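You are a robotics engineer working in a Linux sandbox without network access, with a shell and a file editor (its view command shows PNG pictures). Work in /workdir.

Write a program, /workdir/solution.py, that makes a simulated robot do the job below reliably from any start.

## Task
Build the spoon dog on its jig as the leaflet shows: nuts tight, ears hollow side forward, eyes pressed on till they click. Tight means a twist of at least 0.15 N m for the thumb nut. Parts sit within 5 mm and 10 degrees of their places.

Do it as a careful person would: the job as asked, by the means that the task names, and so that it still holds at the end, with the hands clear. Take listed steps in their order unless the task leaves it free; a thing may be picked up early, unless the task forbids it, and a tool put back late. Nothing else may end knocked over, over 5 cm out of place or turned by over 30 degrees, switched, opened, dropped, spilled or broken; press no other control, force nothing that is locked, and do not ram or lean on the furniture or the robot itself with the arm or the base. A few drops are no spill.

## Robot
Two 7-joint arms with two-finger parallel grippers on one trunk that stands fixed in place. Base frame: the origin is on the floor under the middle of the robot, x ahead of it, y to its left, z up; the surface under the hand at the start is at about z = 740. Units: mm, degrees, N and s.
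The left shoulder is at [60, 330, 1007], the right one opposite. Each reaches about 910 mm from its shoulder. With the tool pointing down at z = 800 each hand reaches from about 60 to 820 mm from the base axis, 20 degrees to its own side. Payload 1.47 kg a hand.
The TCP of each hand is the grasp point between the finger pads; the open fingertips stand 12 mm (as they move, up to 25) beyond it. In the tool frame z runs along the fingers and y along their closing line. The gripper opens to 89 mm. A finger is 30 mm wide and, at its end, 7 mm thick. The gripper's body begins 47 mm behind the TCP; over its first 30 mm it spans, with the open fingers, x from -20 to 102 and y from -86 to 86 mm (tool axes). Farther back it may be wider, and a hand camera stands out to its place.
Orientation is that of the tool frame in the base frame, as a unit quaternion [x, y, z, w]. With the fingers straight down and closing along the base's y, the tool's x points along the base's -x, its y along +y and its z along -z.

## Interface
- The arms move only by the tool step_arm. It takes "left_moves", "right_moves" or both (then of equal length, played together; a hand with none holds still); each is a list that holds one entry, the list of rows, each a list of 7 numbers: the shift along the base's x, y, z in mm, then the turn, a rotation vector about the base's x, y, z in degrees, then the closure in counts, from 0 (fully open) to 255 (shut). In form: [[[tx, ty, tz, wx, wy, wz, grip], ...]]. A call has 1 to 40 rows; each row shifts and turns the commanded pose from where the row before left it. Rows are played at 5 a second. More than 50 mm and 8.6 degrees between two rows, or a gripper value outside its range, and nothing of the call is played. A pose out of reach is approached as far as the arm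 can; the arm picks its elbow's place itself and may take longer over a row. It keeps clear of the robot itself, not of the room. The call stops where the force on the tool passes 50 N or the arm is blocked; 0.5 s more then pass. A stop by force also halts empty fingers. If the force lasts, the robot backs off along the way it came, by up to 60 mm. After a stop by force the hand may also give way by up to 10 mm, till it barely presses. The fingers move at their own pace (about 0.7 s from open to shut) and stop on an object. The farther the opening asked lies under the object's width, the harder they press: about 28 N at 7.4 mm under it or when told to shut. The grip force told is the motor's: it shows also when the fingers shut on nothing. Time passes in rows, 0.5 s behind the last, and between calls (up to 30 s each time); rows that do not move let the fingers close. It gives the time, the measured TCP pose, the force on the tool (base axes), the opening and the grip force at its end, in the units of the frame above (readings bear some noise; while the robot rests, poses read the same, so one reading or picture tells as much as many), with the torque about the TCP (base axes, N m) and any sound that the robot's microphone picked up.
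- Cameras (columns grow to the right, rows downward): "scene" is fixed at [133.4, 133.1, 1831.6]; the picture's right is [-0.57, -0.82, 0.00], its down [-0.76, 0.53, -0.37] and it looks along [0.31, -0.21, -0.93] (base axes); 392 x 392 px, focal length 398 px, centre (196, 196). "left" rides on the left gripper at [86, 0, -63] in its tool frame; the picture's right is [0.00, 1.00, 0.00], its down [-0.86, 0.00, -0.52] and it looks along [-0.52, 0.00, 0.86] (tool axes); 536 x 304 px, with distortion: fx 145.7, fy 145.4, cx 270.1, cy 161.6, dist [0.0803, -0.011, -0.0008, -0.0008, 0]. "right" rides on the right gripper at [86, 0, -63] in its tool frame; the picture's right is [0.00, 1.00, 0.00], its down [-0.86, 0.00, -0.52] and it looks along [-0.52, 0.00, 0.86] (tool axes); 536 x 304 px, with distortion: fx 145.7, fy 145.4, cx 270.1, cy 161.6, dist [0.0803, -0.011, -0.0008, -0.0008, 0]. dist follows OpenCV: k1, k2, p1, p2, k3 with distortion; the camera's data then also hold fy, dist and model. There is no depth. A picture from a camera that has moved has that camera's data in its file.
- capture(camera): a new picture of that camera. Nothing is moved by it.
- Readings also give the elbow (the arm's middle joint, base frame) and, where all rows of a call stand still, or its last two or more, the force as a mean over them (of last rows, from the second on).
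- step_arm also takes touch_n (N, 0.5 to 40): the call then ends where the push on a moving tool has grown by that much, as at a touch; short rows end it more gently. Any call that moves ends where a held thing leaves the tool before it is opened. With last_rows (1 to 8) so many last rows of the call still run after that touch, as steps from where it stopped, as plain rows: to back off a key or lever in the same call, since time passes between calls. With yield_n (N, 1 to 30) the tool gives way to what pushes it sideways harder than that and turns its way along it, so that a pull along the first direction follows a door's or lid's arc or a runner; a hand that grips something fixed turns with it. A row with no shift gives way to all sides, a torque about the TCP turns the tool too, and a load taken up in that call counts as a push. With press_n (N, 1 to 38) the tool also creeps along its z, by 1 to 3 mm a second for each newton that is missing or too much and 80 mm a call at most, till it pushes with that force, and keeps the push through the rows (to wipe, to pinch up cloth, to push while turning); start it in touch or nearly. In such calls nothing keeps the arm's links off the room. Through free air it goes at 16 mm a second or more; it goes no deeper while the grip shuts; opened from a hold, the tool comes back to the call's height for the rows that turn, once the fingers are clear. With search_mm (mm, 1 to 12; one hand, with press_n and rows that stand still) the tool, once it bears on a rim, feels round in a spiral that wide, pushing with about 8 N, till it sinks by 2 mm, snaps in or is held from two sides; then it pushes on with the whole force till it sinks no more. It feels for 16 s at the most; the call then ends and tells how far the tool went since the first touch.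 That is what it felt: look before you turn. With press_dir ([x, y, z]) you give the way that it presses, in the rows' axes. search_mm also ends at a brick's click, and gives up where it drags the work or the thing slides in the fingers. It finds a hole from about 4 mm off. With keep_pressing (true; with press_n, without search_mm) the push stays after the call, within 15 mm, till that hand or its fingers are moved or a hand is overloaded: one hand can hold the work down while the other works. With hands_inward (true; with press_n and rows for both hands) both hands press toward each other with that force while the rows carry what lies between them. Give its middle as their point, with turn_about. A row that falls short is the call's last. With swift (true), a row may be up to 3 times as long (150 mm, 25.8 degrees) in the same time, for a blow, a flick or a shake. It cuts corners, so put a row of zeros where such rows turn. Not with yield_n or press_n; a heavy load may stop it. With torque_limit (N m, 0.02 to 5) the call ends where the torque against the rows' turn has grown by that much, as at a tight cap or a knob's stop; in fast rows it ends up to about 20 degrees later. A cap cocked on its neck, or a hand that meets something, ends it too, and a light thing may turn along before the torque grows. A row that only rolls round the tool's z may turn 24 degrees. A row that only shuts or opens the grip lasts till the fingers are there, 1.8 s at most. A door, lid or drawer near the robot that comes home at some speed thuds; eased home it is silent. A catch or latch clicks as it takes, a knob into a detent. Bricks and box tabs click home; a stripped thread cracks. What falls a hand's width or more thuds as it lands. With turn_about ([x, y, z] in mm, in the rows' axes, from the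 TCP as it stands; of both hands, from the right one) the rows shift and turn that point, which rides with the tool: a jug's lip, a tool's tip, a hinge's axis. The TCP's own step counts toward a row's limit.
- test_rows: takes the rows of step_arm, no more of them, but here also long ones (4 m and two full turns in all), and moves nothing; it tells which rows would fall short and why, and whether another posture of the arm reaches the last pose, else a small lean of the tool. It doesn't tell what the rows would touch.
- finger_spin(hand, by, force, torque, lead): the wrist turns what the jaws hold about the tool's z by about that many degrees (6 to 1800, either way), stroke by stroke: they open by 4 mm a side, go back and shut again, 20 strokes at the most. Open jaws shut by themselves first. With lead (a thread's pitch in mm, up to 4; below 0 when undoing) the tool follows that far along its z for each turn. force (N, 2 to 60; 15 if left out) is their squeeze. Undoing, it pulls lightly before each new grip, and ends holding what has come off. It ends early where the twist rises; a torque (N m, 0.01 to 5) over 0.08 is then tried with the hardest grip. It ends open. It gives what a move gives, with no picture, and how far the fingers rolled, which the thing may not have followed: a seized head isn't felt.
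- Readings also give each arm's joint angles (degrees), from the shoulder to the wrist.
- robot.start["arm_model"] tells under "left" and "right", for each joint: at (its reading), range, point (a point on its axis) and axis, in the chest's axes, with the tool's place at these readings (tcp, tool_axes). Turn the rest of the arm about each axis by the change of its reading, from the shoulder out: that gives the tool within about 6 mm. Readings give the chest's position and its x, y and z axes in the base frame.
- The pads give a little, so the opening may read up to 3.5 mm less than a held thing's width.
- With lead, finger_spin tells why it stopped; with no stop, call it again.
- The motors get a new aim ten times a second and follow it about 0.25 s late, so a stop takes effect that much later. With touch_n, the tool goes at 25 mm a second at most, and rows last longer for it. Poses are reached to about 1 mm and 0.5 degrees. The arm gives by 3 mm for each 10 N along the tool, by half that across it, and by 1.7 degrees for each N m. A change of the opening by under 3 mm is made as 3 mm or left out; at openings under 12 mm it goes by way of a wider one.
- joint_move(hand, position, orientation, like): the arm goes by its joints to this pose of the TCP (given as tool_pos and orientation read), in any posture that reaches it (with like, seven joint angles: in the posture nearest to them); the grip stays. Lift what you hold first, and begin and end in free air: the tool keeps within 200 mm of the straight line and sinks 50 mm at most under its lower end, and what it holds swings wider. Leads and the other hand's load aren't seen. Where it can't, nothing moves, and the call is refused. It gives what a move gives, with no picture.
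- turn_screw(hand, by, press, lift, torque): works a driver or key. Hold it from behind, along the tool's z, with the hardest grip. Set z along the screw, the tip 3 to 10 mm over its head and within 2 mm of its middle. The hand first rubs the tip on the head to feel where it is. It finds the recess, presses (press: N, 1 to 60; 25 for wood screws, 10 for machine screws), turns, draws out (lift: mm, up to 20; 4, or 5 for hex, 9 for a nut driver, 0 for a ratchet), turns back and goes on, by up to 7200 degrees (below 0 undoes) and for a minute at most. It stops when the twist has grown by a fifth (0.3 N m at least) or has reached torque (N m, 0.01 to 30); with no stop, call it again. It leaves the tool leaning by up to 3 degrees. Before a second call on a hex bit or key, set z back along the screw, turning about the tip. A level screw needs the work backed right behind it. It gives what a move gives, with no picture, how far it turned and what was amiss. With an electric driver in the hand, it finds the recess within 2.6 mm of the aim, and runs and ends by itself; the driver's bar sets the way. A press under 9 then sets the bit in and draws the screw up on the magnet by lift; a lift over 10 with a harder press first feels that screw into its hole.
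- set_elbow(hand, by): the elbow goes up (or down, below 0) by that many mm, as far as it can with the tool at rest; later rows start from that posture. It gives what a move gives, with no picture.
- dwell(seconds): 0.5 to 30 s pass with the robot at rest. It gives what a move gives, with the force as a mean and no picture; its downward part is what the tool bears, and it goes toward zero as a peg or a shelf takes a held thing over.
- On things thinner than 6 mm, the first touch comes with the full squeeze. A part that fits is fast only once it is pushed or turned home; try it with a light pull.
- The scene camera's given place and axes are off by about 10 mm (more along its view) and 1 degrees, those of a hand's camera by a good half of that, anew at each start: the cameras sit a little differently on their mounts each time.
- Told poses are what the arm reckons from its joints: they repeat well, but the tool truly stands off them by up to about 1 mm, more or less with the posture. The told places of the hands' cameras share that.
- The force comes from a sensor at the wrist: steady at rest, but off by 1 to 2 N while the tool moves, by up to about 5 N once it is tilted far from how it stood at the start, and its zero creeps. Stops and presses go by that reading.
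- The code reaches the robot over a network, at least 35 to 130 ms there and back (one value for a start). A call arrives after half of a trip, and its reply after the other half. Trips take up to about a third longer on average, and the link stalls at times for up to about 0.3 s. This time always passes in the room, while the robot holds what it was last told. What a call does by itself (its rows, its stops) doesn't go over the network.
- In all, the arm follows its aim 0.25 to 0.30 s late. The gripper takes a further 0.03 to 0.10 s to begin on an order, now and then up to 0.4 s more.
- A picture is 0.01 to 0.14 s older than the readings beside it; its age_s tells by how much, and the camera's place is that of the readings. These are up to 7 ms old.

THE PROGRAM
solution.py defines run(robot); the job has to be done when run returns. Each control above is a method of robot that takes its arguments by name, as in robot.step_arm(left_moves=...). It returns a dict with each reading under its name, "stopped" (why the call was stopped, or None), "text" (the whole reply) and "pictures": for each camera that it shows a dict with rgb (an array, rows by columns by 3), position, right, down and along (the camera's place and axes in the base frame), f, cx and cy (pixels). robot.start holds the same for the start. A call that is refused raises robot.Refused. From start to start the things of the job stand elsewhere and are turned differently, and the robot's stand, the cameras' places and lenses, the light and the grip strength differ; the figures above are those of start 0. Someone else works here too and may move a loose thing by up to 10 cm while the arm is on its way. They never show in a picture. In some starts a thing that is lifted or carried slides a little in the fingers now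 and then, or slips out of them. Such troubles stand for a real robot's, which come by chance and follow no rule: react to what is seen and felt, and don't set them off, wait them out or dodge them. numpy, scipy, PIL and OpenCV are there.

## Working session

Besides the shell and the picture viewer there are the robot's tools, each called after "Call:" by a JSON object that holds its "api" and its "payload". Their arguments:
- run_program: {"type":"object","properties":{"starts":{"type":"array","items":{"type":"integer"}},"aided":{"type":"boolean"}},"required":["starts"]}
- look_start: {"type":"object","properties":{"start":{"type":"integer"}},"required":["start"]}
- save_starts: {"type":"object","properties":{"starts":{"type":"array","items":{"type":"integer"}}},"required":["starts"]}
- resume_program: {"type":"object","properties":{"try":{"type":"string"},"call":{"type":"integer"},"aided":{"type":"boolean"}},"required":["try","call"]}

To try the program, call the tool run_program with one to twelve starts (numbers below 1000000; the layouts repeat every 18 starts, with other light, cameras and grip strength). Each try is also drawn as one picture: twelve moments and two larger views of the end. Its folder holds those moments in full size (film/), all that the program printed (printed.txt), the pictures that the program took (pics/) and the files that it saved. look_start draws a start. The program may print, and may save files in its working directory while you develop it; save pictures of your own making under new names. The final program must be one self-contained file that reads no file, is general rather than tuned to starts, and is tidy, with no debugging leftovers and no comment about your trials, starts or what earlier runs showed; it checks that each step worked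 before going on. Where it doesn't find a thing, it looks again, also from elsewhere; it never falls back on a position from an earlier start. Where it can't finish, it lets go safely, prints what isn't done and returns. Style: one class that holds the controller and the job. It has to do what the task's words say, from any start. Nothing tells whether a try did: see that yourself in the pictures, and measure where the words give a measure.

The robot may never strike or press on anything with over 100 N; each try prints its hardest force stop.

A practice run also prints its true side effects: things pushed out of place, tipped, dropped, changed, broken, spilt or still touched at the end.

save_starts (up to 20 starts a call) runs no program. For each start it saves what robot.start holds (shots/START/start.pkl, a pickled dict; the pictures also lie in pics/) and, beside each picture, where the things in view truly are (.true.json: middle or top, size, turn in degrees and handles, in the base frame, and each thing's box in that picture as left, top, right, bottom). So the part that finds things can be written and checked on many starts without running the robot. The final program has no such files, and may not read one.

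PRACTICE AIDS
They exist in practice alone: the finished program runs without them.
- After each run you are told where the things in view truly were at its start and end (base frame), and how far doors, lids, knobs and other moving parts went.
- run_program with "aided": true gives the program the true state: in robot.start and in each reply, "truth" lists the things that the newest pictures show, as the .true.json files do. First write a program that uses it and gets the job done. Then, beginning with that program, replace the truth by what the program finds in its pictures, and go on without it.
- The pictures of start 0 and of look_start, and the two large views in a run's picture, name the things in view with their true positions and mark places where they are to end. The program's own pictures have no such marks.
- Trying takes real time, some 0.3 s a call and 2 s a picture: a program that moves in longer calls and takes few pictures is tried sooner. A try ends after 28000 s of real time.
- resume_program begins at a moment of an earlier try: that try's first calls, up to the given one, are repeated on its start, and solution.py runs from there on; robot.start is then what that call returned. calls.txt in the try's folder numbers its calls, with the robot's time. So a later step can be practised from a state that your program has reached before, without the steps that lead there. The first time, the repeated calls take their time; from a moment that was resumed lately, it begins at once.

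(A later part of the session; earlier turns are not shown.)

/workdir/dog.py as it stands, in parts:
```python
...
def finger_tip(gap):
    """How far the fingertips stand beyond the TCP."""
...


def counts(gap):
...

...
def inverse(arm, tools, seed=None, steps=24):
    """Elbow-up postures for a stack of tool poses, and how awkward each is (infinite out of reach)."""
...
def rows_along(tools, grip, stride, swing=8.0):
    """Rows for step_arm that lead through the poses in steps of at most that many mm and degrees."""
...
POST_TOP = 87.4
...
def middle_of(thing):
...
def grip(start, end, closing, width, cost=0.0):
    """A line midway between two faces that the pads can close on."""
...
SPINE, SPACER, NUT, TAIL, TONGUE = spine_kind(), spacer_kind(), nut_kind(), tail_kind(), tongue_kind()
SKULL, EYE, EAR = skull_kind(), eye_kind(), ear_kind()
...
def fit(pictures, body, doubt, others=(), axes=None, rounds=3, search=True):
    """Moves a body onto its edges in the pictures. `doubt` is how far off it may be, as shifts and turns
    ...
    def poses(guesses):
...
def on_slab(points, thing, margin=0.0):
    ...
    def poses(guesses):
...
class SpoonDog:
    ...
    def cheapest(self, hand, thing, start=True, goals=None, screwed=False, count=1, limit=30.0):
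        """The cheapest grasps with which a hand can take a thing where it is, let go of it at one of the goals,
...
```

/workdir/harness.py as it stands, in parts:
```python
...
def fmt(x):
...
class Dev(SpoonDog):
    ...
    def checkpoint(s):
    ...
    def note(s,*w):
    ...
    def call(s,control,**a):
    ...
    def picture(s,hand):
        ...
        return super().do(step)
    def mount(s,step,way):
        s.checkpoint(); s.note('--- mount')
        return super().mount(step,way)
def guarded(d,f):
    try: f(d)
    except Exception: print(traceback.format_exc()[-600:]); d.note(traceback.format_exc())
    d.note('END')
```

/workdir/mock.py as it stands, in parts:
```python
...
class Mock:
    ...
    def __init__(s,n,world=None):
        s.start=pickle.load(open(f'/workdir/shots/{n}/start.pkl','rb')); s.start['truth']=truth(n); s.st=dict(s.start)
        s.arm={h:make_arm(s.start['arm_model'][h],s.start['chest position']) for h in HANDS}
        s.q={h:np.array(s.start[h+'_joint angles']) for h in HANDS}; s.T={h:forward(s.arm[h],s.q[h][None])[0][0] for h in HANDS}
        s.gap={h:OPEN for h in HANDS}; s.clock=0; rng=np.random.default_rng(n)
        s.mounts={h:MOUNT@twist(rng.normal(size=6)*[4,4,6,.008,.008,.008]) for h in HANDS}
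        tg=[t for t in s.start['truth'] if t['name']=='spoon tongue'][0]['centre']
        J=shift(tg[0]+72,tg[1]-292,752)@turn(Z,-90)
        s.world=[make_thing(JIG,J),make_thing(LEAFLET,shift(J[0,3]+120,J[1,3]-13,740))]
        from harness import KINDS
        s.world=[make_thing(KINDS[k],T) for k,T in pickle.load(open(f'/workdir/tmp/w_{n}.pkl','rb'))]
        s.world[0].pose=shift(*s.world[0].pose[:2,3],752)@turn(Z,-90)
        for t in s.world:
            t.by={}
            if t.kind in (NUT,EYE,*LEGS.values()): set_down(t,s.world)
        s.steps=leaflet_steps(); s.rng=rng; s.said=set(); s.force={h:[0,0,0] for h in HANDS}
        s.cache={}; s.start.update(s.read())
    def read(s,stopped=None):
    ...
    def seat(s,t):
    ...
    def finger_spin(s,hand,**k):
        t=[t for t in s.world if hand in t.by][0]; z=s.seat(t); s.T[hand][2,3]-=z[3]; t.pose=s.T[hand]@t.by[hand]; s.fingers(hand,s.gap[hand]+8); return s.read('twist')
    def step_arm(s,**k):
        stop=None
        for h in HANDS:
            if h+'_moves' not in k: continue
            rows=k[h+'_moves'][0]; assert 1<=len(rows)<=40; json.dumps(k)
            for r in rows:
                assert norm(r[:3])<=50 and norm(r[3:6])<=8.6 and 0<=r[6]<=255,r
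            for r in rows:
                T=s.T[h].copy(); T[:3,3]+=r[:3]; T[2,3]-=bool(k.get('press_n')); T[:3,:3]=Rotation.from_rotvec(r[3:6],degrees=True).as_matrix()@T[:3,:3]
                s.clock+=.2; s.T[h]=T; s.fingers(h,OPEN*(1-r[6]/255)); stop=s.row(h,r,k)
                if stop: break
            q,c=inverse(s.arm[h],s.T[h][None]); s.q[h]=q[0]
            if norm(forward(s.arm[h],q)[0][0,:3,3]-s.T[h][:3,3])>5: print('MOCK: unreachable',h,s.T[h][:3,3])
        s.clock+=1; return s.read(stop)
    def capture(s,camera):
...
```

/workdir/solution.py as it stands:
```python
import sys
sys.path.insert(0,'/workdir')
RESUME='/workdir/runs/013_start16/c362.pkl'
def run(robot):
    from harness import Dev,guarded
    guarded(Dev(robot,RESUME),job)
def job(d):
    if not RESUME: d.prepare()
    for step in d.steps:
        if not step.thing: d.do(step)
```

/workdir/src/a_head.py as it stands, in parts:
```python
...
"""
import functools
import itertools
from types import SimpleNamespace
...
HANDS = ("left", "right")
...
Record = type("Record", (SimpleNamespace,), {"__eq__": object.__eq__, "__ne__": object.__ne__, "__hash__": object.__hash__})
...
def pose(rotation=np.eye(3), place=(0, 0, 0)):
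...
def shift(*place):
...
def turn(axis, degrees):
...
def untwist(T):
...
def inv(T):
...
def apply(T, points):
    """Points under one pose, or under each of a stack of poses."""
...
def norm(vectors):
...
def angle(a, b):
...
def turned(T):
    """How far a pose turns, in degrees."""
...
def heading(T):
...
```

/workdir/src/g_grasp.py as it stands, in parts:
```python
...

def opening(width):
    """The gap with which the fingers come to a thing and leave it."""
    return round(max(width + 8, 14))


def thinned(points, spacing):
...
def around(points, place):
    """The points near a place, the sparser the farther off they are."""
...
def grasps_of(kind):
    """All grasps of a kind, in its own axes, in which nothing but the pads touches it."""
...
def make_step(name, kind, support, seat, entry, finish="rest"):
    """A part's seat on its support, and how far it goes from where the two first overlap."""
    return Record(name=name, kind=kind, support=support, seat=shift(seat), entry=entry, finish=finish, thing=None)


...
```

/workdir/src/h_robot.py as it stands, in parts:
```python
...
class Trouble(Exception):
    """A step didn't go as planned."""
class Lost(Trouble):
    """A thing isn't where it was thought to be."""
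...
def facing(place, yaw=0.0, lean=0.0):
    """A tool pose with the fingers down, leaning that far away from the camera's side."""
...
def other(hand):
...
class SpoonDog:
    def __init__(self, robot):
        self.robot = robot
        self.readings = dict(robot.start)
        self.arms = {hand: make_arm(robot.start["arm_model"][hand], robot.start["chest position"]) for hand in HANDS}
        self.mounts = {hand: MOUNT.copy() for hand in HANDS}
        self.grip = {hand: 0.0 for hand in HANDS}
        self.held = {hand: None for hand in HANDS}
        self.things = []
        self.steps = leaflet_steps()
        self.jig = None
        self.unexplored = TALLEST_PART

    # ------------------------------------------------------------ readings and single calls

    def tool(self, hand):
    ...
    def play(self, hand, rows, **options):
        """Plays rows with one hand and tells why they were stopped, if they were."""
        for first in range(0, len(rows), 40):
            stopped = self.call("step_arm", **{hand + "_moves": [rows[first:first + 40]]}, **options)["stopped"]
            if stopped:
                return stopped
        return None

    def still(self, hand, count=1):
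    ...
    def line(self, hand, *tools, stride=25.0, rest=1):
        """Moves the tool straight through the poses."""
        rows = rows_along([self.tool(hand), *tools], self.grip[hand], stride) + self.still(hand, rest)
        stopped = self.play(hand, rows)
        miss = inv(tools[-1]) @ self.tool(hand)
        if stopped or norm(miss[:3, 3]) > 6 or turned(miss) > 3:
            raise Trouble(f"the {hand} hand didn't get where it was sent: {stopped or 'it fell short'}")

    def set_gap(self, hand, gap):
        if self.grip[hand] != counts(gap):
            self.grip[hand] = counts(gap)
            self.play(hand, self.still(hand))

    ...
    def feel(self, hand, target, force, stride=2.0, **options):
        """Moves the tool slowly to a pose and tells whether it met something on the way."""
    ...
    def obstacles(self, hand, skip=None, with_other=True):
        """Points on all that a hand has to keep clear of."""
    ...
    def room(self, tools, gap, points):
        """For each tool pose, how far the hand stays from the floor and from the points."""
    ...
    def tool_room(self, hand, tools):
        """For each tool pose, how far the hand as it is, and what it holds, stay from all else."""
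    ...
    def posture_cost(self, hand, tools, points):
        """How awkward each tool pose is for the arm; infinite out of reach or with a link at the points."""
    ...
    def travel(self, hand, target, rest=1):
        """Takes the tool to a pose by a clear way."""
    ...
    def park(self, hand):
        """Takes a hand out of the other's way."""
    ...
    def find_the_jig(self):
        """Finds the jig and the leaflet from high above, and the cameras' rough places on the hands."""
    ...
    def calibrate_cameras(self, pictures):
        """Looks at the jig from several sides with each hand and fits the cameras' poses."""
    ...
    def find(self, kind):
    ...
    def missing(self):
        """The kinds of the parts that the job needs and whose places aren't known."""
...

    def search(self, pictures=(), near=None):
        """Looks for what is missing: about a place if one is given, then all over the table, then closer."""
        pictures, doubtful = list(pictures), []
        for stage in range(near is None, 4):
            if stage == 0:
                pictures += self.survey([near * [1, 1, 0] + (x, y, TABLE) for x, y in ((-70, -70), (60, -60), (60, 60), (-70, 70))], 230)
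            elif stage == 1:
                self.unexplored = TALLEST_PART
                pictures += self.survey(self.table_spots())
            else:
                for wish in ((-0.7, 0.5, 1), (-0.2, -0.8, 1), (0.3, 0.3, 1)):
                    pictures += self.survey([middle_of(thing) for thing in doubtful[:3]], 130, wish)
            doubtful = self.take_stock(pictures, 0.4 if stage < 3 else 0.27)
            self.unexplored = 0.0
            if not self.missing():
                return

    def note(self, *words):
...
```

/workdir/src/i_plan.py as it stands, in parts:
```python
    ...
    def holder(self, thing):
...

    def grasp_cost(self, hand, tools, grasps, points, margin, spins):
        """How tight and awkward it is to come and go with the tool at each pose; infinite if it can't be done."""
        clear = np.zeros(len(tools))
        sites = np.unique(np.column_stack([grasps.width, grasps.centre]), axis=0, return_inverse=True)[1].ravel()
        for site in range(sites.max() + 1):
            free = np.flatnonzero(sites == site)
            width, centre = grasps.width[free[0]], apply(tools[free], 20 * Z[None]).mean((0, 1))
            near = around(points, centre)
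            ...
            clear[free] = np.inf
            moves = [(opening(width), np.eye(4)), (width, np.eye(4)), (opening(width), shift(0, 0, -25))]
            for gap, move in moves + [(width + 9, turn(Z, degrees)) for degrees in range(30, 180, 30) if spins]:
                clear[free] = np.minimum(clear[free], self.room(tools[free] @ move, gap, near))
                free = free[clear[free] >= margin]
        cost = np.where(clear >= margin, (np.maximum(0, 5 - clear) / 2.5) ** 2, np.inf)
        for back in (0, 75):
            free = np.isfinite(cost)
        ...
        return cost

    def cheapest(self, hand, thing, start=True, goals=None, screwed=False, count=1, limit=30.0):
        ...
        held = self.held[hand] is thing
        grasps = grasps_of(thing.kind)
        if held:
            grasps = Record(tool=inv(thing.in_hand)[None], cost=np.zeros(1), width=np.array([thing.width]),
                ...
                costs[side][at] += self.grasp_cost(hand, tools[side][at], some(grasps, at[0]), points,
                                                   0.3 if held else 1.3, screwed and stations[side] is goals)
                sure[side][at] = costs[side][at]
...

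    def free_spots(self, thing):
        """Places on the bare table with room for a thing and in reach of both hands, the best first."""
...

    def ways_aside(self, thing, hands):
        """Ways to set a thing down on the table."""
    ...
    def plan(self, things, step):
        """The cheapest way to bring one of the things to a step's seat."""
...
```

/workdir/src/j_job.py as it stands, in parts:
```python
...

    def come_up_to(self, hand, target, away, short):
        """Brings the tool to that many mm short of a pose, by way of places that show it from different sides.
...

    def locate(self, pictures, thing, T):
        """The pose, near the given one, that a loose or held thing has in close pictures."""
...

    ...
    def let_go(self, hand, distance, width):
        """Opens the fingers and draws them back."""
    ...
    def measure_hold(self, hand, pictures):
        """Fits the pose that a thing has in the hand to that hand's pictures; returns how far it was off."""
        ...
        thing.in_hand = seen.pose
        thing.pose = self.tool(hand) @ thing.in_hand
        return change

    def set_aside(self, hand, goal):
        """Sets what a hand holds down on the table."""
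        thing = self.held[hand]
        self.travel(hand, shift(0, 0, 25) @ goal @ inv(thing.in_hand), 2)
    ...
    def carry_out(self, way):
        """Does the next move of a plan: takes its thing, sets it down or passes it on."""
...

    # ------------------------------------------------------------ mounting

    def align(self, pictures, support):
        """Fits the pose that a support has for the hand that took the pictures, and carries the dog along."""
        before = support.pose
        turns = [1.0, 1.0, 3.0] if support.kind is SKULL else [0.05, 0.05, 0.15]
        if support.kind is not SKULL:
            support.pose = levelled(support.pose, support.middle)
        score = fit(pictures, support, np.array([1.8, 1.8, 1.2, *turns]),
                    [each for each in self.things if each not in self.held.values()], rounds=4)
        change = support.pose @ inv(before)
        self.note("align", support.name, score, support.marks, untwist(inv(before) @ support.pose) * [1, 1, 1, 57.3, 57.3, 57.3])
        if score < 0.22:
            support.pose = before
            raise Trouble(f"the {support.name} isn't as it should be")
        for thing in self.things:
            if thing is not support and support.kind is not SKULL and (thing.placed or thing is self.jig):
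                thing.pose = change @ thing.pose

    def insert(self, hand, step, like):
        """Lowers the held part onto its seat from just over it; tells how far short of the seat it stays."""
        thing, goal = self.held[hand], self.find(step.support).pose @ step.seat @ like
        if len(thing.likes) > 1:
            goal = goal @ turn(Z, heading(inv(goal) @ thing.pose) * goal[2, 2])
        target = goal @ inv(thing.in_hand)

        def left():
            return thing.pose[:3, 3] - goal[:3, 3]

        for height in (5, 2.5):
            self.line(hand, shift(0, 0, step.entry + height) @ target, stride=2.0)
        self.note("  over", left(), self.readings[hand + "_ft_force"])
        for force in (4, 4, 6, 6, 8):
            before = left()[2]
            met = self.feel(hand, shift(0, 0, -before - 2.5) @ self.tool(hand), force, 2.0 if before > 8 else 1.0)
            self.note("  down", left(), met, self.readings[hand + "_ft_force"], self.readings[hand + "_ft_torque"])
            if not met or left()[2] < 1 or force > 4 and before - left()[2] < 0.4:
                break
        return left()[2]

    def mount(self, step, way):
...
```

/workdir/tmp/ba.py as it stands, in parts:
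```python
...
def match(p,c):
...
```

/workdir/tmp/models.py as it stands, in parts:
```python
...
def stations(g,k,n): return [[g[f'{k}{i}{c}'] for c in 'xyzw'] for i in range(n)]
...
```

Call:
{"api": "resume_program", "payload": {"try": "runs/013_start16", "call": 362}}

```text
start 16: the program ran to its end; ended at 1176 s after 107 calls; force stops 0; side effects: none; picture: runs/014_start16/film.png
truly, at the start (base frame, mm): spoon spine middle [553.0, 503.0, 787.0], turned -47.0 degrees; spoon tongue middle [403.0, 442.0, 768.0], turned -89.0 degrees; spoon skull middle [308.0, 428.0, 779.0], turned -89.0 degrees; right hind leg middle [434.0, -145.0, 791.0], turned -87.0 degrees; left hind leg middle [665.0, -207.0, 795.0], turned 130.0 degrees; right front leg middle [555.0, -17.0, 791.0], turned -93.0 degrees; left front leg middle [522.0, -170.0, 795.0], turned 72.0 degrees; spoon ear middle [351.0, -65.0, 780.0], turned -91.0 degrees; spoon ear middle [350.0, -115.0, 780.0], turned -91.0 degrees; spoon tail middle [349.0, -176.0, 793.0], turned -91.0 degrees; spacer ring middle [348.0, -220.0, 759.0], turned -91.0 degrees; spacer ring middle [347.0, -265.0, 759.0], turned -91.0 degrees; thumb nut middle [444.0, 148.0, 761.0], turned 116.0 degrees; thumb nut middle [301.0, 51.0, 749.0], turned -8.0 degrees; thumb nut middle [250.0, 0.0, 749.0], turned -78.0 degrees; bead eye middle [364.0, 103.0, 746.0], turned 136.0 degrees
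truly, at the end (base frame, mm): spoon spine middle [470.0, 155.0, 869.0], turned -90.0 degrees; spoon tongue middle [470.0, 261.0, 884.0], turned -90.0 degrees; spoon skull middle [470.0, 245.0, 895.0], turned -90.0 degrees; right hind leg middle [491.0, 73.0, 803.0], turned -87.0 degrees; left hind leg middle [449.0, 72.0, 807.0], turned -91.0 degrees; right front leg middle [492.0, 185.0, 803.0], turned -91.0 degrees; left front leg middle [448.0, 184.0, 807.0], turned -88.0 degrees; spoon ear middle [351.0, -66.0, 780.0], turned -91.0 degrees; spoon ear middle [350.0, -116.0, 780.0], turned -91.0 degrees; spoon tail middle [471.0, 17.0, 886.0], turned -90.0 degrees; spacer ring middle [470.0, 54.0, 865.0], turned -148.0 degrees; spacer ring middle [470.0, 153.0, 865.0], turned 79.0 degrees; thumb nut middle [470.0, 207.0, 907.0], turned 84.0 degrees; thumb nut middle [470.0, 53.0, 877.0], turned -10.0 degrees; thumb nut middle [470.0, 153.0, 877.0], turned -159.0 degrees; bead eye middle [462.0, 255.0, 904.0], turned -139.0 degrees
Traceback (most recent call last):
  File "/workdir/harness.py", line 51, in guarded
    try: f(d)
         ~^^^
  File "solution.py", line 10, in job
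    if not step.thing: d.do(step)
                       ~~~~^^^^^^
  File "/workdir/harness.py", line 46, in do
    return super().do(step)
           ~~~~~~~~~~^^^^^^
  File "/workdir/dog.py", line 2133, in do
    raise Trouble(f"the {step.name} can't be mounted")
dog.Trouble: the left eye can't be mounted
```

```bash
cd /workdir; W=240 ./lg 014_start16 0 48
```

```text
[362 p0] way tongue left mount 5.86 width 5.00 tip [-36.5 0.0 -1.2] z [0.0 0.0 -1.0] leans (1 1)
[368 p3] locate tongue 0.67 was 0.64 [0.4 0.5 0.5 2.5 -0.1 0.0]
[370 p3] at grasp tongue [-0.1 0.1 0.3] False
[371 p3] closed 5.90 for 5.00 (-0.70 0.10 0.30)
[378 p6] in hand tongue (0.70 0.69) 480 [-0.4 -0.0 -0.4] [-0.0 0.3 0.1]
[378 p6] align spine 0.67 548 [-1.4 -0.1 -1.5 -0.2 0.9 -0.1]
[381 p6]   down [0.3 -0.7 2.6] True (-0.60 0.20 0.80) (-0.01 -0.06 -0.02)
[382 p6]   down [0.4 -0.7 2.6] True (-0.50 0.20 0.80) (-0.03 -0.05 -0.02)
[383 p6]   down [0.5 -0.6 2.6] True (-0.90 0.20 1.10) (-0.04 -0.04 -0.01)
[388 p8] inspect tongue 0.69 [2.6 -0.2 -0.7] [4.4 -0.4 -0.6]
[388 p8] way skull left mount 4.38 width 12.70 tip [0.8 0.0 2.0] z [0.0 0.0 -1.0] leans (1 0)
[395 p11] locate skull 0.65 was 0.61 [0.1 0.1 -0.4 0.8 0.5 0.4]
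[397 p11] at grasp skull [-0.1 0.1 -0.9] False
[398 p11] closed 12.90 for 12.70 (-0.80 0.50 0.40)
[405 p14] in hand skull (0.58 0.59) 1485 [-0.2 0.3 -0.2] [-1.0 0.6 -0.1]
[405 p14] align spine 0.64 461 [0.1 1.2 -0.3 -0.0 0.0 -0.8]
[408 p14]   down [0.1 0.2 0.9] True (-0.60 -0.10 0.80) (-0.01 -0.13 -0.01)
[413 p16] inspect skull 0.59 [-0.2 0.5 1.6] [0.9 -1.2 0.3]
[413 p16] way nut left mount 3.52 width 23.00 tip [0.0 -0.0 12.3] z [0.0 -0.0 -1.0] leans (0 0)
[420 p19] locate nut 0.70 was 0.61 [-1.6 -1.7 -1.3 -0.0 -0.1 0.4]
[422 p19] at grasp nut [0.2 0.6 -0.0] False
[423 p19] closed 23.50 for 23.00 (-0.80 0.20 0.50)
[430 p22] in hand nut (0.67 0.65) 303 [-0.1 -0.0 -0.1] [0.4 -0.3 -0.1]
[430 p22] align spine 0.59 569 [-1.3 -1.9 -1.3 0.0 -0.0 -0.6]
[433 p22]   down [0.2 -0.3 7.9] True (-0.60 0.20 0.80) (-0.04 -0.06 -0.01)
[434 p22]   down [0.2 -0.3 7.9] True (-0.40 0.10 0.20) (-0.06 -0.08 -0.02)
[435 p22]   down [0.2 -0.3 7.9] True (-0.60 -0.20 0.40) (-0.03 -0.13 -0.02)
[436 p22] spin 1030.00 7 (-0.60 0.03 0.22) (0.00 -0.06 -0.01)
[436 p22]   at [-0.5 -1.4 5.4]
[437 p22] spin 1070.00 7 (-0.47 0.33 0.36) (-0.07 -0.08 0.00)
[437 p22]   at [-0.0 -1.1 1.4]
[438 p22] stopped finger_spin the twist at the wrist rose to the torque asked for
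[438 p22] spin 91.00 3 (-0.89 0.33 0.27) (-0.04 -0.14 -0.01)
[438 p22]   at [0.9 -1.1 1.6]
[443 p24] inspect neck nut 0.69 [-0.0 -0.4 1.1] [-0.6 -0.3 -0.4]
[443 p24] way eye left mount 3.65 width 11.60 tip [0.0 -11.5 3.3] z [0.0 -0.0 -1.0] leans (0 1)
[450 p27] locate eye 0.63 was 0.65 [1.3 -0.5 -1.7 -0.1 0.0 0.2]
[452 p27] at grasp eye [0.1 0.6 -0.4] False
[453 p27] closed 12.00 for 11.60 (-0.90 0.10 0.40)
[460 p30] in hand eye (0.81 0.81) 57 [-0.6 0.1 -0.5] [0.4 -0.1 0.0]
[460 p30] align skull 0.58 1009 [0.9 -0.0 -0.5 -0.8 1.1 0.4]
[463 p30]   down [-0.0 0.2 2.9] True (-0.90 0.10 0.40) (0.02 -0.08 0.00)
[464 p30]   down [0.0 0.4 2.6] True (-1.10 0.40 0.10) (0.02 -0.05 -0.01)
[465 p30]   down [0.1 0.4 0.7] False (-2.70 1.20 6.30) (0.00 -0.09 -0.02)
[466 p30] press {'stopped': None, 'clock': 1169.7, "left joints allow a turn about the tool's z of": [140.0, -220.0]} (-3.70 1.90 11.20)
[466 p30]   at [0.7 0.8 0.5]
[467 p30] press {'stopped': None, 'clock': 1172.3, "left joints allow a turn about the tool's z of": [140.0, -210.0], 'heard': 'snap'} (-8.70 2.70 25.20)
[467 p30]   at [1.9 -0.1 -4.6]
```

```bash
cd /workdir; W=240 ./lg 014_start16 468 8; grep "^46[5-9]" runs/014_start16/calls.log | python3 -c "
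import sys,re
for l in sys.stdin: print(l[:30],[x for x in l.split('\\\\n') if not re.match('right_|chest|left_(j|e|o|m|ft_t)|left j',x)][1:])"
```

```text
[469 p30] TROUBLE the left hand didn't get where it was sent: it fell short
[469 p30] TROUBLE no way to bring the left eye to its place
[469 p30] TROUBLE no way to bring the left eye to its place
[469 p30] TROUBLE no way to bring the left eye to its place
[469 p30] TROUBLE no way to bring the left eye to its place
[469 p30] TROUBLE no way to bring the left eye to its place
[469 p30] TROUBLE no way to bring the left eye to its place
[469 p30] Traceback (most recent call last):
465 step_arm {'touch_n': 6} "c ['left_tool_pos: [453.4, 263.2, 924.7]', 'left_ft_force: [-2.7, 1.2, 6.3]', 'left_finger_gap: 12.0', 'left_gripper_force: 27.5']
466 step_arm {'press_n': 10} " ['left_tool_pos: [453.8, 263.7, 924.4]', 'left_ft_force: [-3.7, 1.9, 11.2]', 'left_finger_gap: 12.0', 'left_gripper_force: 27.6']
467 step_arm {'press_n': 25} " ['left_tool_pos: [454.8, 263.0, 919.2]', 'left_ft_force: [-8.7, 2.7, 25.2]', 'left_finger_gap: 11.5', 'left_gripper_force: 27.2', 'heard: snap"\n']
468 step_arm {} "clock: 1174.2 ['left_tool_pos: [454.4, 263.0, 919.5]', 'left_ft_force: [-0.6, 0.0, 0.5]', 'left_finger_gap: 19.6', 'left_gripper_force: 0.1']
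469 step_arm {} "clock: 1176.0 ['left_tool_pos: [452.2, 263.4, 941.6]', 'left_ft_force: [-0.7, 0.0, 0.4]', 'left_finger_gap: 19.6', 'left_gripper_force: 0.1']
```

```bash
cd /workdir
sed -n '/^def clues/,$p' src/f_find.py
```

```text
def clues(picture, jig, things):
    """For each pixel, how much it looks like steel, brass or black that the known things don't account for,
    and whether that can be told at all."""
    label, colour = surfaces(picture, jig, things), colours(picture)
    usual = colour.copy()
    for number in np.unique(label[label > 0]):
        part = label == number
        plain = np.float32(part & (norm((colour - np.median(colour[part], 0)) * [1, 2, 0.4]) < 0.2))
        sums = cv2.blur(np.dstack([colour * plain[..., None], plain]), (31, 31))[part]
        usual[part] = (sums[:, :3] + 0.02 * np.median(colour[part], 0)) / (sums[:, 3:] + 0.02)
    blue, green, light = np.moveaxis(colour - usual, -1, 0)
    brass = np.minimum(-colour[..., 0] - 0.55, -blue - 0.12) / 0.25
    steel = (np.maximum(np.hypot(blue, 1.5 * green), 0.9 * light) - 0.12) / 0.25
    steel[drawn(picture, project(picture, apply(jig.pose, jig.mesh.edges[jig.mesh.painted]))) > 0] = 0.3
    black = np.minimum((-light - 0.15) / 0.35, (colour[..., 0] + 0.6) / 0.25)
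    maps = np.dstack([steel.clip(0, 1) * (1 - 0.7 * brass.clip(0, 1)), brass, black, label])
    return (maps.clip(0, 1) * (label > 0)[..., None]).astype(np.float32)


def occupancy(pictures, jig, things, low, high):
    """For each cell of a box in the room, how much the pictures agree that a new thing of each colour is there."""
    axes = [np.arange(a, b, CELL, dtype=np.float32) for a, b in zip(low, high)]
    cells = np.stack(np.meshgrid(*axes, indexing="ij"), -1)
    total = np.zeros((*cells.shape[:3], 4), np.float32)
    for picture in pictures:
        maps, view = clues(picture, jig, things), np.float32(inv(camera(picture)))
        near = np.nonzero(norm(cells[:, :, 0] - np.float32(camera(picture)[:3, 3])) < 420)
        for part in np.array_split(np.transpose(near), len(near[0]) // 8000 + 1) if len(near[0]) else ():
            points = apply(view, cells[tuple(part.T)])
            spots = pixels(picture, points)
            weight = in_frame(picture, spots) * 250 ** 2 / np.maximum(np.einsum("ijk,ijk->ij", points, points), 150 ** 2)
            total[tuple(part.T)] += sample(maps, spots) * weight[..., None]
    return Record(low=np.array(low, float), share=np.moveaxis(total[..., :3] / (total[..., 3:] + 0.35), -1, 0).copy())


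def filled(volume, colour, points):
    """The share of agreeing pictures at points in the room."""
    cells = np.moveaxis((points - volume.low) / CELL, -1, 0)
    return map_coordinates(volume.share[colour], cells, order=1)


def apart(kind, first, second):
    """How far a shape's points lie from where they are in another pose, likes taken as the same."""
    points = kind.points[::len(kind.points) // 40 + 1]
    return norm(apply(first @ kind.likes, points) - apply(second, points)).mean(1).min()


def distinct(kind, rated, count, least):
    """The best of rated poses that differ from each other."""
    chosen = []
    for value, T in sorted(rated, key=lambda guess: -guess[0])[:60 * count]:
        if len(chosen) < count and all(apart(kind, T, earlier) > least for _, earlier in chosen):
            chosen.append((value, T))
    return chosen


def floor_under(points, things):
    """The height of the table, or of a slab on it, under points."""
    height = np.full(points.shape[:-1], TABLE)
    for thing in things:
        if thing.slab:
            height[on_slab(points, thing, -3)] = thing.pose[2, 3]
    return height


def rough_poses(kind, volume, things, count):
    """The poses in which a shape, lying on the floor, fills most of what the pictures agree on."""
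    share = volume.share[kind.colour]
    spread = kind.points[np.unique(np.round(kind.points / (0.06 * kind.radius + 2)), axis=0, return_index=True)[1]]
    spread = np.random.default_rng(0).permutation(spread)[:150]
    anchor = spread[norm(spread[:, None] - spread).clip(0, 12).sum(1).argmin()]
    padded, rated = np.pad(share, 1), []
    for rest in kind.rests:
        rise = TABLE + apply(rest, anchor)[2] - volume.low[2]
        layers = slice(int(max(0, rise - 3) / CELL), int((rise + 17) / CELL) + 1)
        cells = np.argwhere(share[:, :, layers] > 0.35) + [0, 0, layers.start]
        cells = np.int32(cells[np.argsort(-share[tuple(cells.T)])[:8000:1 + len(cells) // 3000]])
        for yaw in range(0, 360, int(np.clip(250 / kind.radius, 4, 30))) if len(cells) else ():
            T = pose((turn(Z, yaw) @ rest)[:3, :3])
            steps, kept = np.int32(np.round(apply(T, spread - anchor) / CELL)) + 1, cells
            for used, keep in ((14, 120), (len(steps), 3)):
                at = (kept[:, None] + steps[:used]).clip(0, np.int32(padded.shape) - 1)
                merit = padded[at[..., 0], at[..., 1], at[..., 2]].mean(1)
                best = np.argsort(-merit)[:keep]
                kept = kept[best]
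            rated += [(value, shift(volume.low + cell * CELL) @ T @ shift(-anchor))
                      for value, cell in zip(merit[best], kept)]
    rated = [closer_pose(kind, volume, things, T, spread) for _, T in distinct(kind, rated, 3 * count, 0.25 * kind.radius + 4)]
    return [T for share, T in distinct(kind, rated, count, 0.1 * kind.radius + 3) if share > 0.33]


def closer_pose(kind, volume, things, T, spread):
    """How well a shape fills the volume in the best pose near that one, and that pose."""
    middle = apply(T, kind.middle)

    def poses(guesses):
        result = np.tile(np.eye(4), (len(guesses), 1, 1))
        result[:, :3, :3], result[:, :3, 3] = Rotation.from_rotvec(guesses[:, 3:], degrees=True).as_matrix(), middle + guesses[:, :3]
        return result @ shift(-middle) @ T

    def merit(guesses):
        points = apply(poses(guesses), spread)
        height = (points[..., 2] - floor_under(points, things)).min(1)
        return filled(volume, kind.colour, points).mean(1) - 0.02 * np.maximum(np.abs(height - 0.5) - 2, 0)

    best = climb(merit, np.array([3, 3, 4, 5, 5, 5]), 120, 5)[None]
    return merit(best)[0], poses(best)[0]


def set_down(thing, things):
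    """Raises or lowers a thing onto the floor."""
    points = apply(thing.pose, thing.points)
    under = points[norm((points - points.mean(0))[:, :2]) < 30]
    lowest = points[points[:, 2] < points[:, 2].min() + 1]
    thing.pose[2, 3] += np.median(floor_under(lowest if len(lowest) > 8 else under, things)) - points[:, 2].min()


def stands(thing):
    """Whether a thing is upright or upside down on a broad base, and so level."""
    return abs(thing.pose[2, 2]) > 0.99 and thing.kind in STEADY


def levelled(T, point):
    """A nearly upright or upside-down pose, made exactly so about one of its points."""
    up, middle = T[:3, 2] * np.sign(T[2, 2]), apply(T, point)
    return shift(middle) @ turn(np.cross(up, Z), angle(up, Z)) @ shift(-middle) @ T


def tried(pictures, kind, T, things):
    """A thing fitted from a rough pose, with the score of that fit."""
    thing = make_thing(kind, T)
    doubt = np.array([2, 2, 2, 4, 4, 3])
    if stands(thing):
        thing.pose = levelled(T, kind.middle)
        set_down(thing, things)
        doubt = np.array([2.5, 2.5, 0.7, 0.3, 0.3, 3])
    elif len(kind.likes) > 1:
        doubt = np.array([2, 2, 1, 6, 6, 10])
    thing.score = fit(nearest_pictures(pictures, thing, 5), thing, doubt, things)
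    return thing


def small_things(pictures, kind, volume, things, count):
    """For each spot of a small round kind's colour, the thing of that kind that fits there best."""
    size = kind.radius / CELL
    places = volume.low + CELL * np.moveaxis(np.mgrid[:volume.share.shape[1], :volume.share.shape[2], :1][..., 0], 0, -1)
    places[..., 2] = floor_under(places, things) + 1.3 * kind.middle[2]
    share = filled(volume, kind.colour, places)
    spots = gaussian_filter(share, 0.4 * size) - gaussian_filter(share, 1.5 * size)
    peaks = (spots == maximum_filter(spots, int(3 * size))) & (spots > 0.08)
    places = places[peaks][np.argsort(-spots[peaks])[:count + 6]]

    def best_at(place, rests):
        fitted = []
        for rest in rests:
            for yaw in range(0, 360, 360 if abs(rest[2, 2]) > 0.99 else 30):
                thing = make_thing(kind, turn(Z, yaw) @ rest)
                thing.pose[:3, 3] += place - middle_of(thing)
                set_down(thing, things)
                fitted.append(tried(pictures, kind, thing.pose, things))
        return max(fitted, key=lambda thing: thing.score)

    result = [best_at(place, kind.rests[:1]) for place in places]
    if sum(thing.score > 0.58 for thing in result) < count:
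        for place, upright in list(zip(places, result))[:count + 1]:
            if upright.score <= 0.58:
                result.append(best_at(place, kind.rests[1:4]))
                result[-1].score -= 0.05
    return result


def find_parts(pictures, jig, things, kinds, low, high, lowest_score):
    """Things of these kinds (one for each time a kind is named) in a box of the room, as far as they are found,
    and the doubtful finds."""
    volume, found, wanted = occupancy(pictures, jig, things, low, high), [], list(kinds)
    for least in (0.48, lowest_score):
        rated, doubtful = [], []
        for kind in {kind.name: kind for kind in wanted}.values():
            if len(kind.likes) > 1:
                rated += small_things(pictures, kind, volume, things + found, wanted.count(kind))
            else:
                rated += [tried(pictures, kind, T, things + found) for T in rough_poses(kind, volume, things, 6)]
        for thing in sorted(rated, key=lambda thing: -thing.score):
            points = apply(thing.pose, thing.points)
            taken = [apply(each.pose, each.points) for each in things + found]
            overlap = (cKDTree(np.concatenate(taken)).query(points, distance_upper_bound=3)[0] < 3).mean()
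            if overlap > 0.25 or thing.kind not in wanted:
                continue
            if thing.score < least:
                doubtful.append(thing)
            else:
                wanted.remove(thing.kind)
                found.append(thing)
                near = np.zeros(volume.share.shape[1:], bool)
                near[tuple(np.int32((points - volume.low) / CELL + 0.5).clip(0, np.array(near.shape) - 1).T)] = True
                volume.share[:, maximum_filter(near, 7)] = 0
    return found, doubtful
```

```bash
cd /workdir; cp -r src bak/src_ctx4b
python3 - <<'E'
p='src/h_robot.py'; s=open(p).read()
s=s.replace("""        self.jig = None
""","""        self.jig = None
        self.sounds = []
        self.lost_at = None
        self.shunned = collections.defaultdict(float)
""",1)
s=s.replace("""                    thing.pose = self.tool(hand) @ thing.in_hand
        return reply
""","""                    thing.pose = self.tool(hand) @ thing.in_hand
        if reply.get("heard"):
            self.sounds.append(str(reply["heard"]))
            self.note("heard", reply["heard"])
        return reply
""")
s=s.replace("""            if stopped:
                return stopped
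        return None
""","""            if stopped and self.held[hand] and "left the tool" in stopped:
                thing, self.held[hand] = self.held[hand], None
                raise Lost(thing, f"the {thing.name} slipped out of the fingers")
            if stopped:
                return stopped
        return None
""")
old=s[s.index("        rows = rows_along([self.tool(hand), *tools], self.grip[hand], stride) + self.still(hand, rest)"):s.index("    def set_gap")]
new='''        for way in (tools, tools[-1:]):
            stopped = self.play(hand, rows_along([self.tool(hand), *way], self.grip[hand], stride) + self.still(hand, rest))
            miss = inv(tools[-1]) @ self.tool(hand)
            if stopped or norm(miss[:3, 3]) > 25 or turned(miss) > 8:
                break
            if norm(miss[:3, 3]) < 2 + stride / 6 and turned(miss) < 3:
                return
        raise Trouble(f"the {hand} hand didn't get where it was sent: {stopped or 'it fell short'}")

'''
s=s.replace(old,new)
s=s.replace('''    def search(self, pictures=(), near=None):
        """Looks for what is missing: about a place if one is given, then all over the table, then closer."""
        pictures, doubtful = list(pictures), []
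''','''    def search(self, kinds, pictures=()):
        """Looks for what is missing till these kinds are found: where a thing was last lost, then all over the
        table, then closer."""
        pictures, doubtful, near, self.lost_at = list(pictures), [], self.lost_at, None
''')
s=s.replace("            if not self.missing():\n                return\n","            if not set(kinds) & set(self.missing()):\n                return\n")
open(p,'w').write(s)
p='src/a_head.py'; s=open(p).read(); s=s.replace("import functools\n","import collections\nimport functools\n"); open(p,'w').write(s)
p='src/i_plan.py'; s=open(p).read()
s=s.replace("""            moves = [(opening(width), np.eye(4)), (width, np.eye(4)), (opening(width), shift(0, 0, -25))]
            for gap, move in moves + [(width + 9, turn(Z, degrees)) for degrees in range(30, 180, 30) if spins]:
                clear[free] = np.minimum(clear[free], self.room(tools[free] @ move, gap, near))
""","""            moves = [(opening(width), 0, shift(0, 0, -back)) for back in (0, 25, 50, 75)]
            moves += [(width, rise, np.eye(4)) for rise in (0, 15, 35)[:3 if arrives else 1]]
            moves += [(width + 13, -2, turn(Z, degrees)) for degrees in range(0, 180, 30) if spins and arrives]
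            for gap, rise, move in moves:
                clear[free] = np.minimum(clear[free], self.room(shift(rise * Z) @ tools[free] @ move, gap, near))
""")
s=s.replace("def grasp_cost(self, hand, tools, grasps, points, margin, spins):","def grasp_cost(self, hand, tools, grasps, points, margin, arrives, spins):")
s=s.replace("0.3 if held else 1.3, screwed and stations[side] is goals)","0.3 if held else 1.3, stations[side] is goals, screwed)")
s=s.replace("""        grasps = grasps_of(thing.kind)
        if held:""","""        grasps = Record(**vars(grasps_of(thing.kind)))
        grasps.cost = grasps.cost + self.shunned[hand, thing.kind]
        if held:""")
s=s.replace('''    def free_spots(self''','''    def shun(self, way):
        """Makes a grasp that led to a mishap, and those like it, dearer."""
        grasps = grasps_of(way.thing.kind)
        alike = (np.abs(grasps.width - way.width) < 0.1) & (norm(grasps.centre - way.centre) < 1)
        self.shunned[way.hand, way.thing.kind] += 1.5 * (alike & (angle(grasps.tool[:, :3, 2], way.tool[:3, 2]) < 20))

    def free_spots(self''')
open(p,'w').write(s)

p='src/j_job.py'; s=open(p).read()
old=s[s.index("    def come_up_to"):s.index("    def locate")]
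new='''    def side_views(self, hand, base, away):
        """Two tool poses beside the given one that show what is before the fingers from different sides."""
        offsets = np.array(list(itertools.product((-50, -25, 0), (-45, -25, 0, 25, 45), (0, 25, 55))), float)
        moves = offsets @ np.array([base[:3, 0], base[:3, 1], away])
        tools = np.array([shift(move * share) @ base for move in moves for share in (0.25, 0.5, 0.75, 1)] + [base])
        clear = self.tool_room(hand, tools)
        joints, awkward = inverse(self.arms[hand], np.concatenate([tools[3::4], [base]]))
        fine = (clear[:-1].reshape(-1, 4).min(1) > min(12, clear[-1] - 2)) & np.isfinite(awkward[:-1])
        fine &= np.abs(joints[:-1] - joints[-1]).max(1) < 60
        if not fine.any():
            raise Trouble(f"the {hand} hand has no room to look")
        return [tools[3::4][np.where(fine, offsets @ [-0.6, side, -0.4], -np.inf).argmax()] for side in (1, -1)]

    def come_up_to(self, hand, target, away, short):
        """Brings the tool to that many mm short of a pose, by way of places that show it from different sides.
        Returns the pictures from these places."""
        near, base = shift(away * short) @ target, shift(away * (short + 25)) @ target
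        first, second = self.side_views(hand, base, away)
        self.travel(hand, first, 2)
        pictures = [self.picture(hand)]
        for way in ((base, second), (base, near)):
            self.line(hand, *way, stride=20.0, rest=2)
            pictures.append(self.picture(hand))
        return pictures

'''
s=s.replace(old,new)
s=s[:s.index("    # ------------------------------------------------------------ mounting")]+'''    # ------------------------------------------------------------ mounting

    def align(self, pictures, support):
        """Fits the pose that a support has for the hand that took the pictures, and carries the dog along."""
        before, turns = support.pose, [1.0, 1.0, 3.0]
        if support.kind is not SKULL:
            support.pose = pose(self.jig.pose[:3, :3], middle_of(support)) @ shift(-support.middle)
            turns = [0.03, 0.03, 0.1]
        score = fit(pictures, support, np.array([1.8, 1.8, 1.2, *turns]),
                    [each for each in self.things if each not in self.held.values()], rounds=4)
        change = shift(middle_of(support) - apply(before, support.middle))
        self.note("align", support.name, score, support.marks, untwist(inv(before) @ support.pose) * [1, 1, 1, 57.3, 57.3, 57.3])
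        if score < 0.22:
            support.pose = before
            raise Trouble(f"the {support.name} isn't as it should be")
        for thing in self.things:
            if thing is not support and support.kind is not SKULL and (thing.placed or thing is self.jig):
                thing.pose = change @ thing.pose

    def press(self, hand, force, rows=6, **options):
        """Pushes straight down with that force."""
        self.play(hand, self.still(hand, rows), press_n=force, press_dir=[0, 0, -1], **options)

    def insert(self, hand, step, like):
        """Lowers the held part onto its seat from just over it; tells how far short of the seat it stays."""
        thing, goal = self.held[hand], self.find(step.support).pose @ step.seat @ like
        if len(thing.likes) > 1:
            goal = goal @ turn(Z, heading(inv(goal) @ thing.pose) * goal[2, 2])
        target = goal @ inv(thing.in_hand)

        def short():
            return thing.pose[2, 3] - goal[2, 3]

        for height in (5, 2.5):
            self.line(hand, shift(0, 0, step.entry + height) @ target, stride=2.0)
        self.note("  over", thing.pose[:3, 3] - goal[:3, 3])
        for force in (4, 4, 6, 6, 8, 8):
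            before = short()
            met = self.feel(hand, shift(0, 0, -before - 2.5) @ self.tool(hand), force, 2.0 if before > 8 else 1.0)
            self.note("  down", thing.pose[:3, 3] - goal[:3, 3], met, self.readings[hand + "_ft_force"])
            if not met or short() < step.stops + 1.5 or force > 4 and before - short() < 0.4:
                break
        return short()

    def tighten(self, hand, step):
        """Spins a nut down its stud till it is tight."""
        thing, self.held[hand], rolled = self.held[hand], None, 0.0
        for _ in range(6):
            reply = self.call("finger_spin", hand=hand, by=1800, force=20, torque=NUT_TORQUE, lead=PITCH)
            self.grip[hand] = counts(self.gap(hand))
            rolled += reply.get("fingers rolled", 0.0)
            self.note("spin", rolled, (self.tool(hand) @ thing.in_hand)[:3, 3] - (self.find(SPINE).pose @ step.seat)[:3, 3])
            if "torque asked for" in (reply["stopped"] or ""):
                return True
            if rolled * PITCH / 360 > step.entry + 2:
                break
        return False

    def click_on(self, hand, step):
        """Presses an eye onto its pin till it clicks: between the fingers, and if it slides there, from above."""
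        start = self.tool(hand)
        for force in (10, 15, 20):
            if not self.clicked() and start[2, 3] - self.tool(hand)[2, 3] < 4:
                self.press(hand, force)
                self.note("press", force, self.tool(hand)[:3, 3] - start[:3, 3], self.readings[hand + "_ft_force"])
        self.let_go(hand, 35, self.held[hand].width)
        if self.clicked():
            return True
        top = apply(self.find(SKULL).pose @ step.seat, (EYE.points[:, 2].max() + finger_tip(0)) * Z)
        tools = np.array([facing(top, yaw) for yaw in range(0, 360, 15)])
        points = self.obstacles(hand, step.part)
        awkward, joints = self.posture_cost(hand, tools, thinned(points, 12.0))
        awkward += np.abs(joints - self.joints(hand)).max(1) / 60 - self.room(tools, 0, around(points, top)).clip(None, 3)
        target = tools[awkward.argmin()]
        self.set_gap(hand, 0.0)
        self.travel(hand, shift(0, 0, 25) @ target)
        self.line(hand, shift(0, 0, 8) @ target, stride=5.0)
        self.feel(hand, shift(0, 0, -3) @ target, 4.0, 1.5)
        self.note("tips", self.tool(hand)[:3, 3] - target[:3, 3])
        for force in (20, 29, 38):
            if not self.clicked():
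                self.press(hand, force)
                self.note("tips", force, self.tool(hand)[:3, 3] - target[:3, 3], self.readings[hand + "_ft_force"])
        self.line(hand, shift(0, 0, 30) @ target, stride=6.0)
        self.set_gap(hand, 20.0)
        return self.clicked()

    def clicked(self):
        return any("snap" in sound or "click" in sound for sound in self.sounds)

    def mount(self, step, way):
        """Puts the part that a hand holds in its place, lets go and checks the result."""
        hand, thing, support = way.hand, way.thing, self.find(step.support)
        self.park(other(hand))
        like = inv(support.pose @ step.seat) @ way.poses[-1]
        pictures = self.come_up_to(hand, way.poses[-1] @ inv(thing.in_hand), Z, step.entry + 9)
        self.measure_hold(hand, pictures)
        self.align(pictures, support)
        self.sounds, step.part = [], thing
        short = self.insert(hand, step, like)
        if short > step.stops + 3.5:
            self.line(hand, shift(0, 0, step.entry + 10 - short) @ self.tool(hand), stride=5.0)
            raise Trouble(f"the {step.name} stays {short:.1f} mm short of its seat")
        fast = True
        if step.finish == "click":
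            fast = self.click_on(hand, step)
        else:
            fast = step.finish == "rest" or self.tighten(hand, step)
            self.let_go(hand, 35, thing.width)
        self.inspect(hand, step, thing)
        if not fast:
            raise Trouble(f"the {step.name} isn't fast")
        thing.placed, step.thing = True, thing

    def inspect(self, hand, step, thing):
        """Checks in new pictures that a part sits in its place."""
        thing.pose = goal = self.find(step.support).pose @ step.seat
        base, pictures = self.tool(hand), []
        for view in self.side_views(hand, base, Z):
            self.line(hand, base, view, rest=2)
            pictures.append(self.picture(hand))
        pivot = shift(goal[:3, 3] + Z * (POST_TOP + 10) * (step.seat[2, 3] < 0))
        score = fit(pictures, thing, np.array([0.6, 0.6, 2.0, 2.5, 2.5, 2.5]), self.things, pivot, rounds=4)
        self.note("inspect", step.name, score, thing.marks, middle_of(thing) - apply(goal, thing.middle), untwist(inv(goal) @ thing.pose)[3:] * 57.3)
        if score < 0.25:
            raise Lost(thing, f"the {step.name} isn't in its place")
        thing.pose = goal

    # ------------------------------------------------------------ the job

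    def way_to_clear(self, step):
        """The next move in setting aside what a hand holds to no purpose, or what lies where the dog is to stand."""
        things = [thing for thing in self.held.values() if thing and thing.kind is not step.kind]
        if not any(self.held.values()) and step in self.steps[:5]:
            things = [thing for thing in self.things
                      if thing.kind in (NUT, EYE) and not thing.placed and on_slab(middle_of(thing), self.jig, -4)]
        for thing in things:
            hands = [self.holder(thing)] if self.holder(thing) else HANDS
            way = min(itertools.islice(self.ways_aside(thing, hands), 3), key=lambda way: way.cost, default=None)
            if way:
                way.thing = thing
                return way
        return None

    def next_way(self, step):
        """The next move toward a step's end."""
        things = [thing for thing in self.things if thing.kind is step.kind and not thing.placed]
        if not things:
            self.search([step.kind])
            things = [thing for thing in self.things if thing.kind is step.kind and not thing.placed]
        if not things:
            raise Trouble(f"no {step.kind.name} is to be seen")
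        things = [thing for thing in things if self.holder(thing)] or things
        return self.way_to_clear(step) or self.plan(sorted(things, key=lambda thing: -thing.pose[2, 2]), step)

    def do(self, step):
        """Does one step of the leaflet, with new tries after mishaps."""
        mishaps = []
        for _ in range(40):
            way = None
            try:
                if self.lost_at is not None and not any(self.held.values()):
                    self.search(self.missing())
                way = self.next_way(step)
                if way.then == "mount" and self.holder(way.thing):
                    return self.mount(step, way)
                self.carry_out(way)
            except Trouble as trouble:
                self.note("TROUBLE", trouble)
                mishaps.append(str(trouble))
                if way:
                    self.shun(way)
                if isinstance(trouble, Lost) and not self.holder(trouble.thing):
                    self.things.remove(trouble.thing)
                    self.lost_at = middle_of(trouble.thing)
                if len(mishaps) > 10 or not way and mishaps.count(mishaps[-1]) > 1:
                    break
        raise Trouble(f"the {step.name} can't be mounted: {mishaps[-1] if mishaps else 'too many moves'}")

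    def prepare(self):
        pictures = self.find_the_jig()
        self.calibrate_cameras(pictures)
        self.search(self.missing(), pictures[6:])
'''
open(p,'w').write(s)
p='src/g_grasp.py'; s=open(p).read()
s=s.replace('''    return Record(name=name, kind=kind, support=support, seat=shift(seat), entry=entry, finish=finish, thing=None)''','''    return Record(name=name, kind=kind, support=support, seat=shift(seat), entry=entry, finish=finish, thing=None,
                  stops={"rest": 0.0, "screw": 6.0, "click": 2.0}[finish])''')
s=s.replace("def opening(width):","NUT_TORQUE, PITCH = 0.25, 1.0\n\n\ndef opening(width):")
open(p,'w').write(s)
p='harness.py'; s=open(p).read()
s=s.replace("def mount(s,step,way):","def plan(s,things,step):\n        s.checkpoint()\n        return super().plan(things,step)\n    def mount(s,step,way):")
s=s.replace("except Exception: print(traceback.format_exc()[-600:]);","except Exception: print(traceback.format_exc()[-160:]);")
open(p,'w').write(s)
p='mock.py'; s=open(p).read()
s=s.replace("return s.read('twist')","return {**s.read('torque asked for'),'fingers rolled':2000}")
s=s.replace("s.clock+=1; return s.read(stop)","s.clock+=1; return {**s.read(stop),'heard':'snap' if k.get('press_n',0)>24 else None}")
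open(p,'w').write(s)
E
python3 build.py; sed -i "s#^RESUME=.*#RESUME=None#" solution.py; export OPENBLAS_NUM_THREADS=1 OMP_NUM_THREADS=1; (python3 mock.py 3 > tmp/m3.txt &  python3 mock.py 7 > tmp/m7.txt; wait); grep -v "contact\|placed" tmp/m3.txt tmp/m7.txt; grep -h "TROUBLE\|END" tmp/mock/[37]/log.txt | cut -c1-150
```

```text
tmp/m3.txt:MOCK t176 released right front leg 0.0
tmp/m3.txt:MOCK t370 COLLISION right spacer -3.6
tmp/m3.txt:MOCK t371 released fittings board 1.0
tmp/m3.txt:MOCK t720 released nut 0.0
tmp/m3.txt:MOCK t826 COLLISION left eye -2.0
tmp/m3.txt:MOCK t830 COLLISION left skull -1.3
tmp/m7.txt:MOCK t343 COLLISION left spacer -3.6
tmp/m7.txt:MOCK t344 released fittings board 1.0
tmp/m7.txt:MOCK t701 released nut 0.0
tmp/m7.txt:MOCK t809 COLLISION left eye -2.0
tmp/m7.txt:MOCK t813 COLLISION left skull -1.3
tmp/m7.txt:ame} can't be mounted: {mishaps[-1] if mishaps else 'too many moves'}")
tmp/m7.txt:dog.Trouble: the right eye can't be mounted: no way to bring the right eye to its place
tmp/m7.txt:
[222 t374 c83 p73] TROUBLE the fingers didn't close on the spacer
[586 t987 c153 p177] END
[205 t347 c81 p69] TROUBLE the fingers didn't close on the spacer
[485 t823 c150 p149] TROUBLE no way to bring the right eye to its place
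[485 t823 c155 p149] TROUBLE no way to bring the right eye to its place
[485 t823 c155 p149] END
```

```bash
cd /workdir; export OPENBLAS_NUM_THREADS=1 OMP_NUM_THREADS=1
python3 - <<'E'
p='mock.py'; s=open(p).read()
s=s.replace("            for t in s.world:\n                P=apply(inv(s.T[h])","            for t in [t for t in s.world if not t.slab]:\n                P=apply(inv(s.T[h])")
open(p,'w').write(s)
E
cat > ck.py <<'E'
from harness import *
import os
def load(path):
    path=os.path.abspath(path); os.chdir('/workdir/tmp')
    d=Dev(Record(start={}),path); os.chdir('/workdir'); d.checkpoint=lambda:None
    d.step=next((s for s in d.steps if not s.thing),None)
    return d
def wstr(w): return '%s %s c%.1f w%.1f tip%s z%s y%s'%(w.hand[0],w.then,w.cost,w.width,fmt(apply(w.tool,finger_tip(w.width)*Z)),fmt(w.tool[:3,2]),fmt(w.tool[:3,1]))
E
cat > tmp/d3.py <<'E'
from ck import *
d=load('tmp/mock/7/c485.pkl'); st=d.step
th=[t for t in d.things if t.kind is st.kind and not t.placed][0]
print(th.pose[:3,3]-d.jig.pose[:3,3],th.pose[2,2])
goals=d.find(st.support).pose@st.seat@st.kind.likes
for h in HANDS:
    print([wstr(w) for w in d.cheapest(h,th,False,goals,count=2)]); print([wstr(w) for w in d.cheapest(h,th,True,count=2)])
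E
./py tmp/d3.py; grep "way eye" tmp/mock/[37]/log.txt | cut -c1-170
```

```text
[   0.7 -125.3    0.1] 0.9999999917594788
['l mount c3.0 w11.6 tip[0.0 11.5 0.2] z[0.0 -0.0 -1.0] y[1.0 0.0 0.0]', 'l mount c3.0 w11.6 tip[0.0 -11.5 0.3] z[0.0 -0.0 -1.0] y[1.0 0.0 0.0]']
[]
[]
[]
tmp/mock/3/log.txt:[462 t774 c138 p145] way eye left mount 3.59 width 11.60 tip [0.0 -11.5 3.3] z [0.0 -0.0 -1.0] leans (0 0)
tmp/mock/3/log.txt:[499 t840 c141 p153] way eye left mount 4.42 width 11.60 tip [0.0 -11.5 3.3] z [0.0 -0.0 -1.0] leans (0 1)
tmp/mock/7/log.txt:[448 t754 c141 p141] way eye left mount 4.34 width 11.60 tip [0.0 11.4 6.3] z [0.0 0.3 -1.0] leans (15 15)
```

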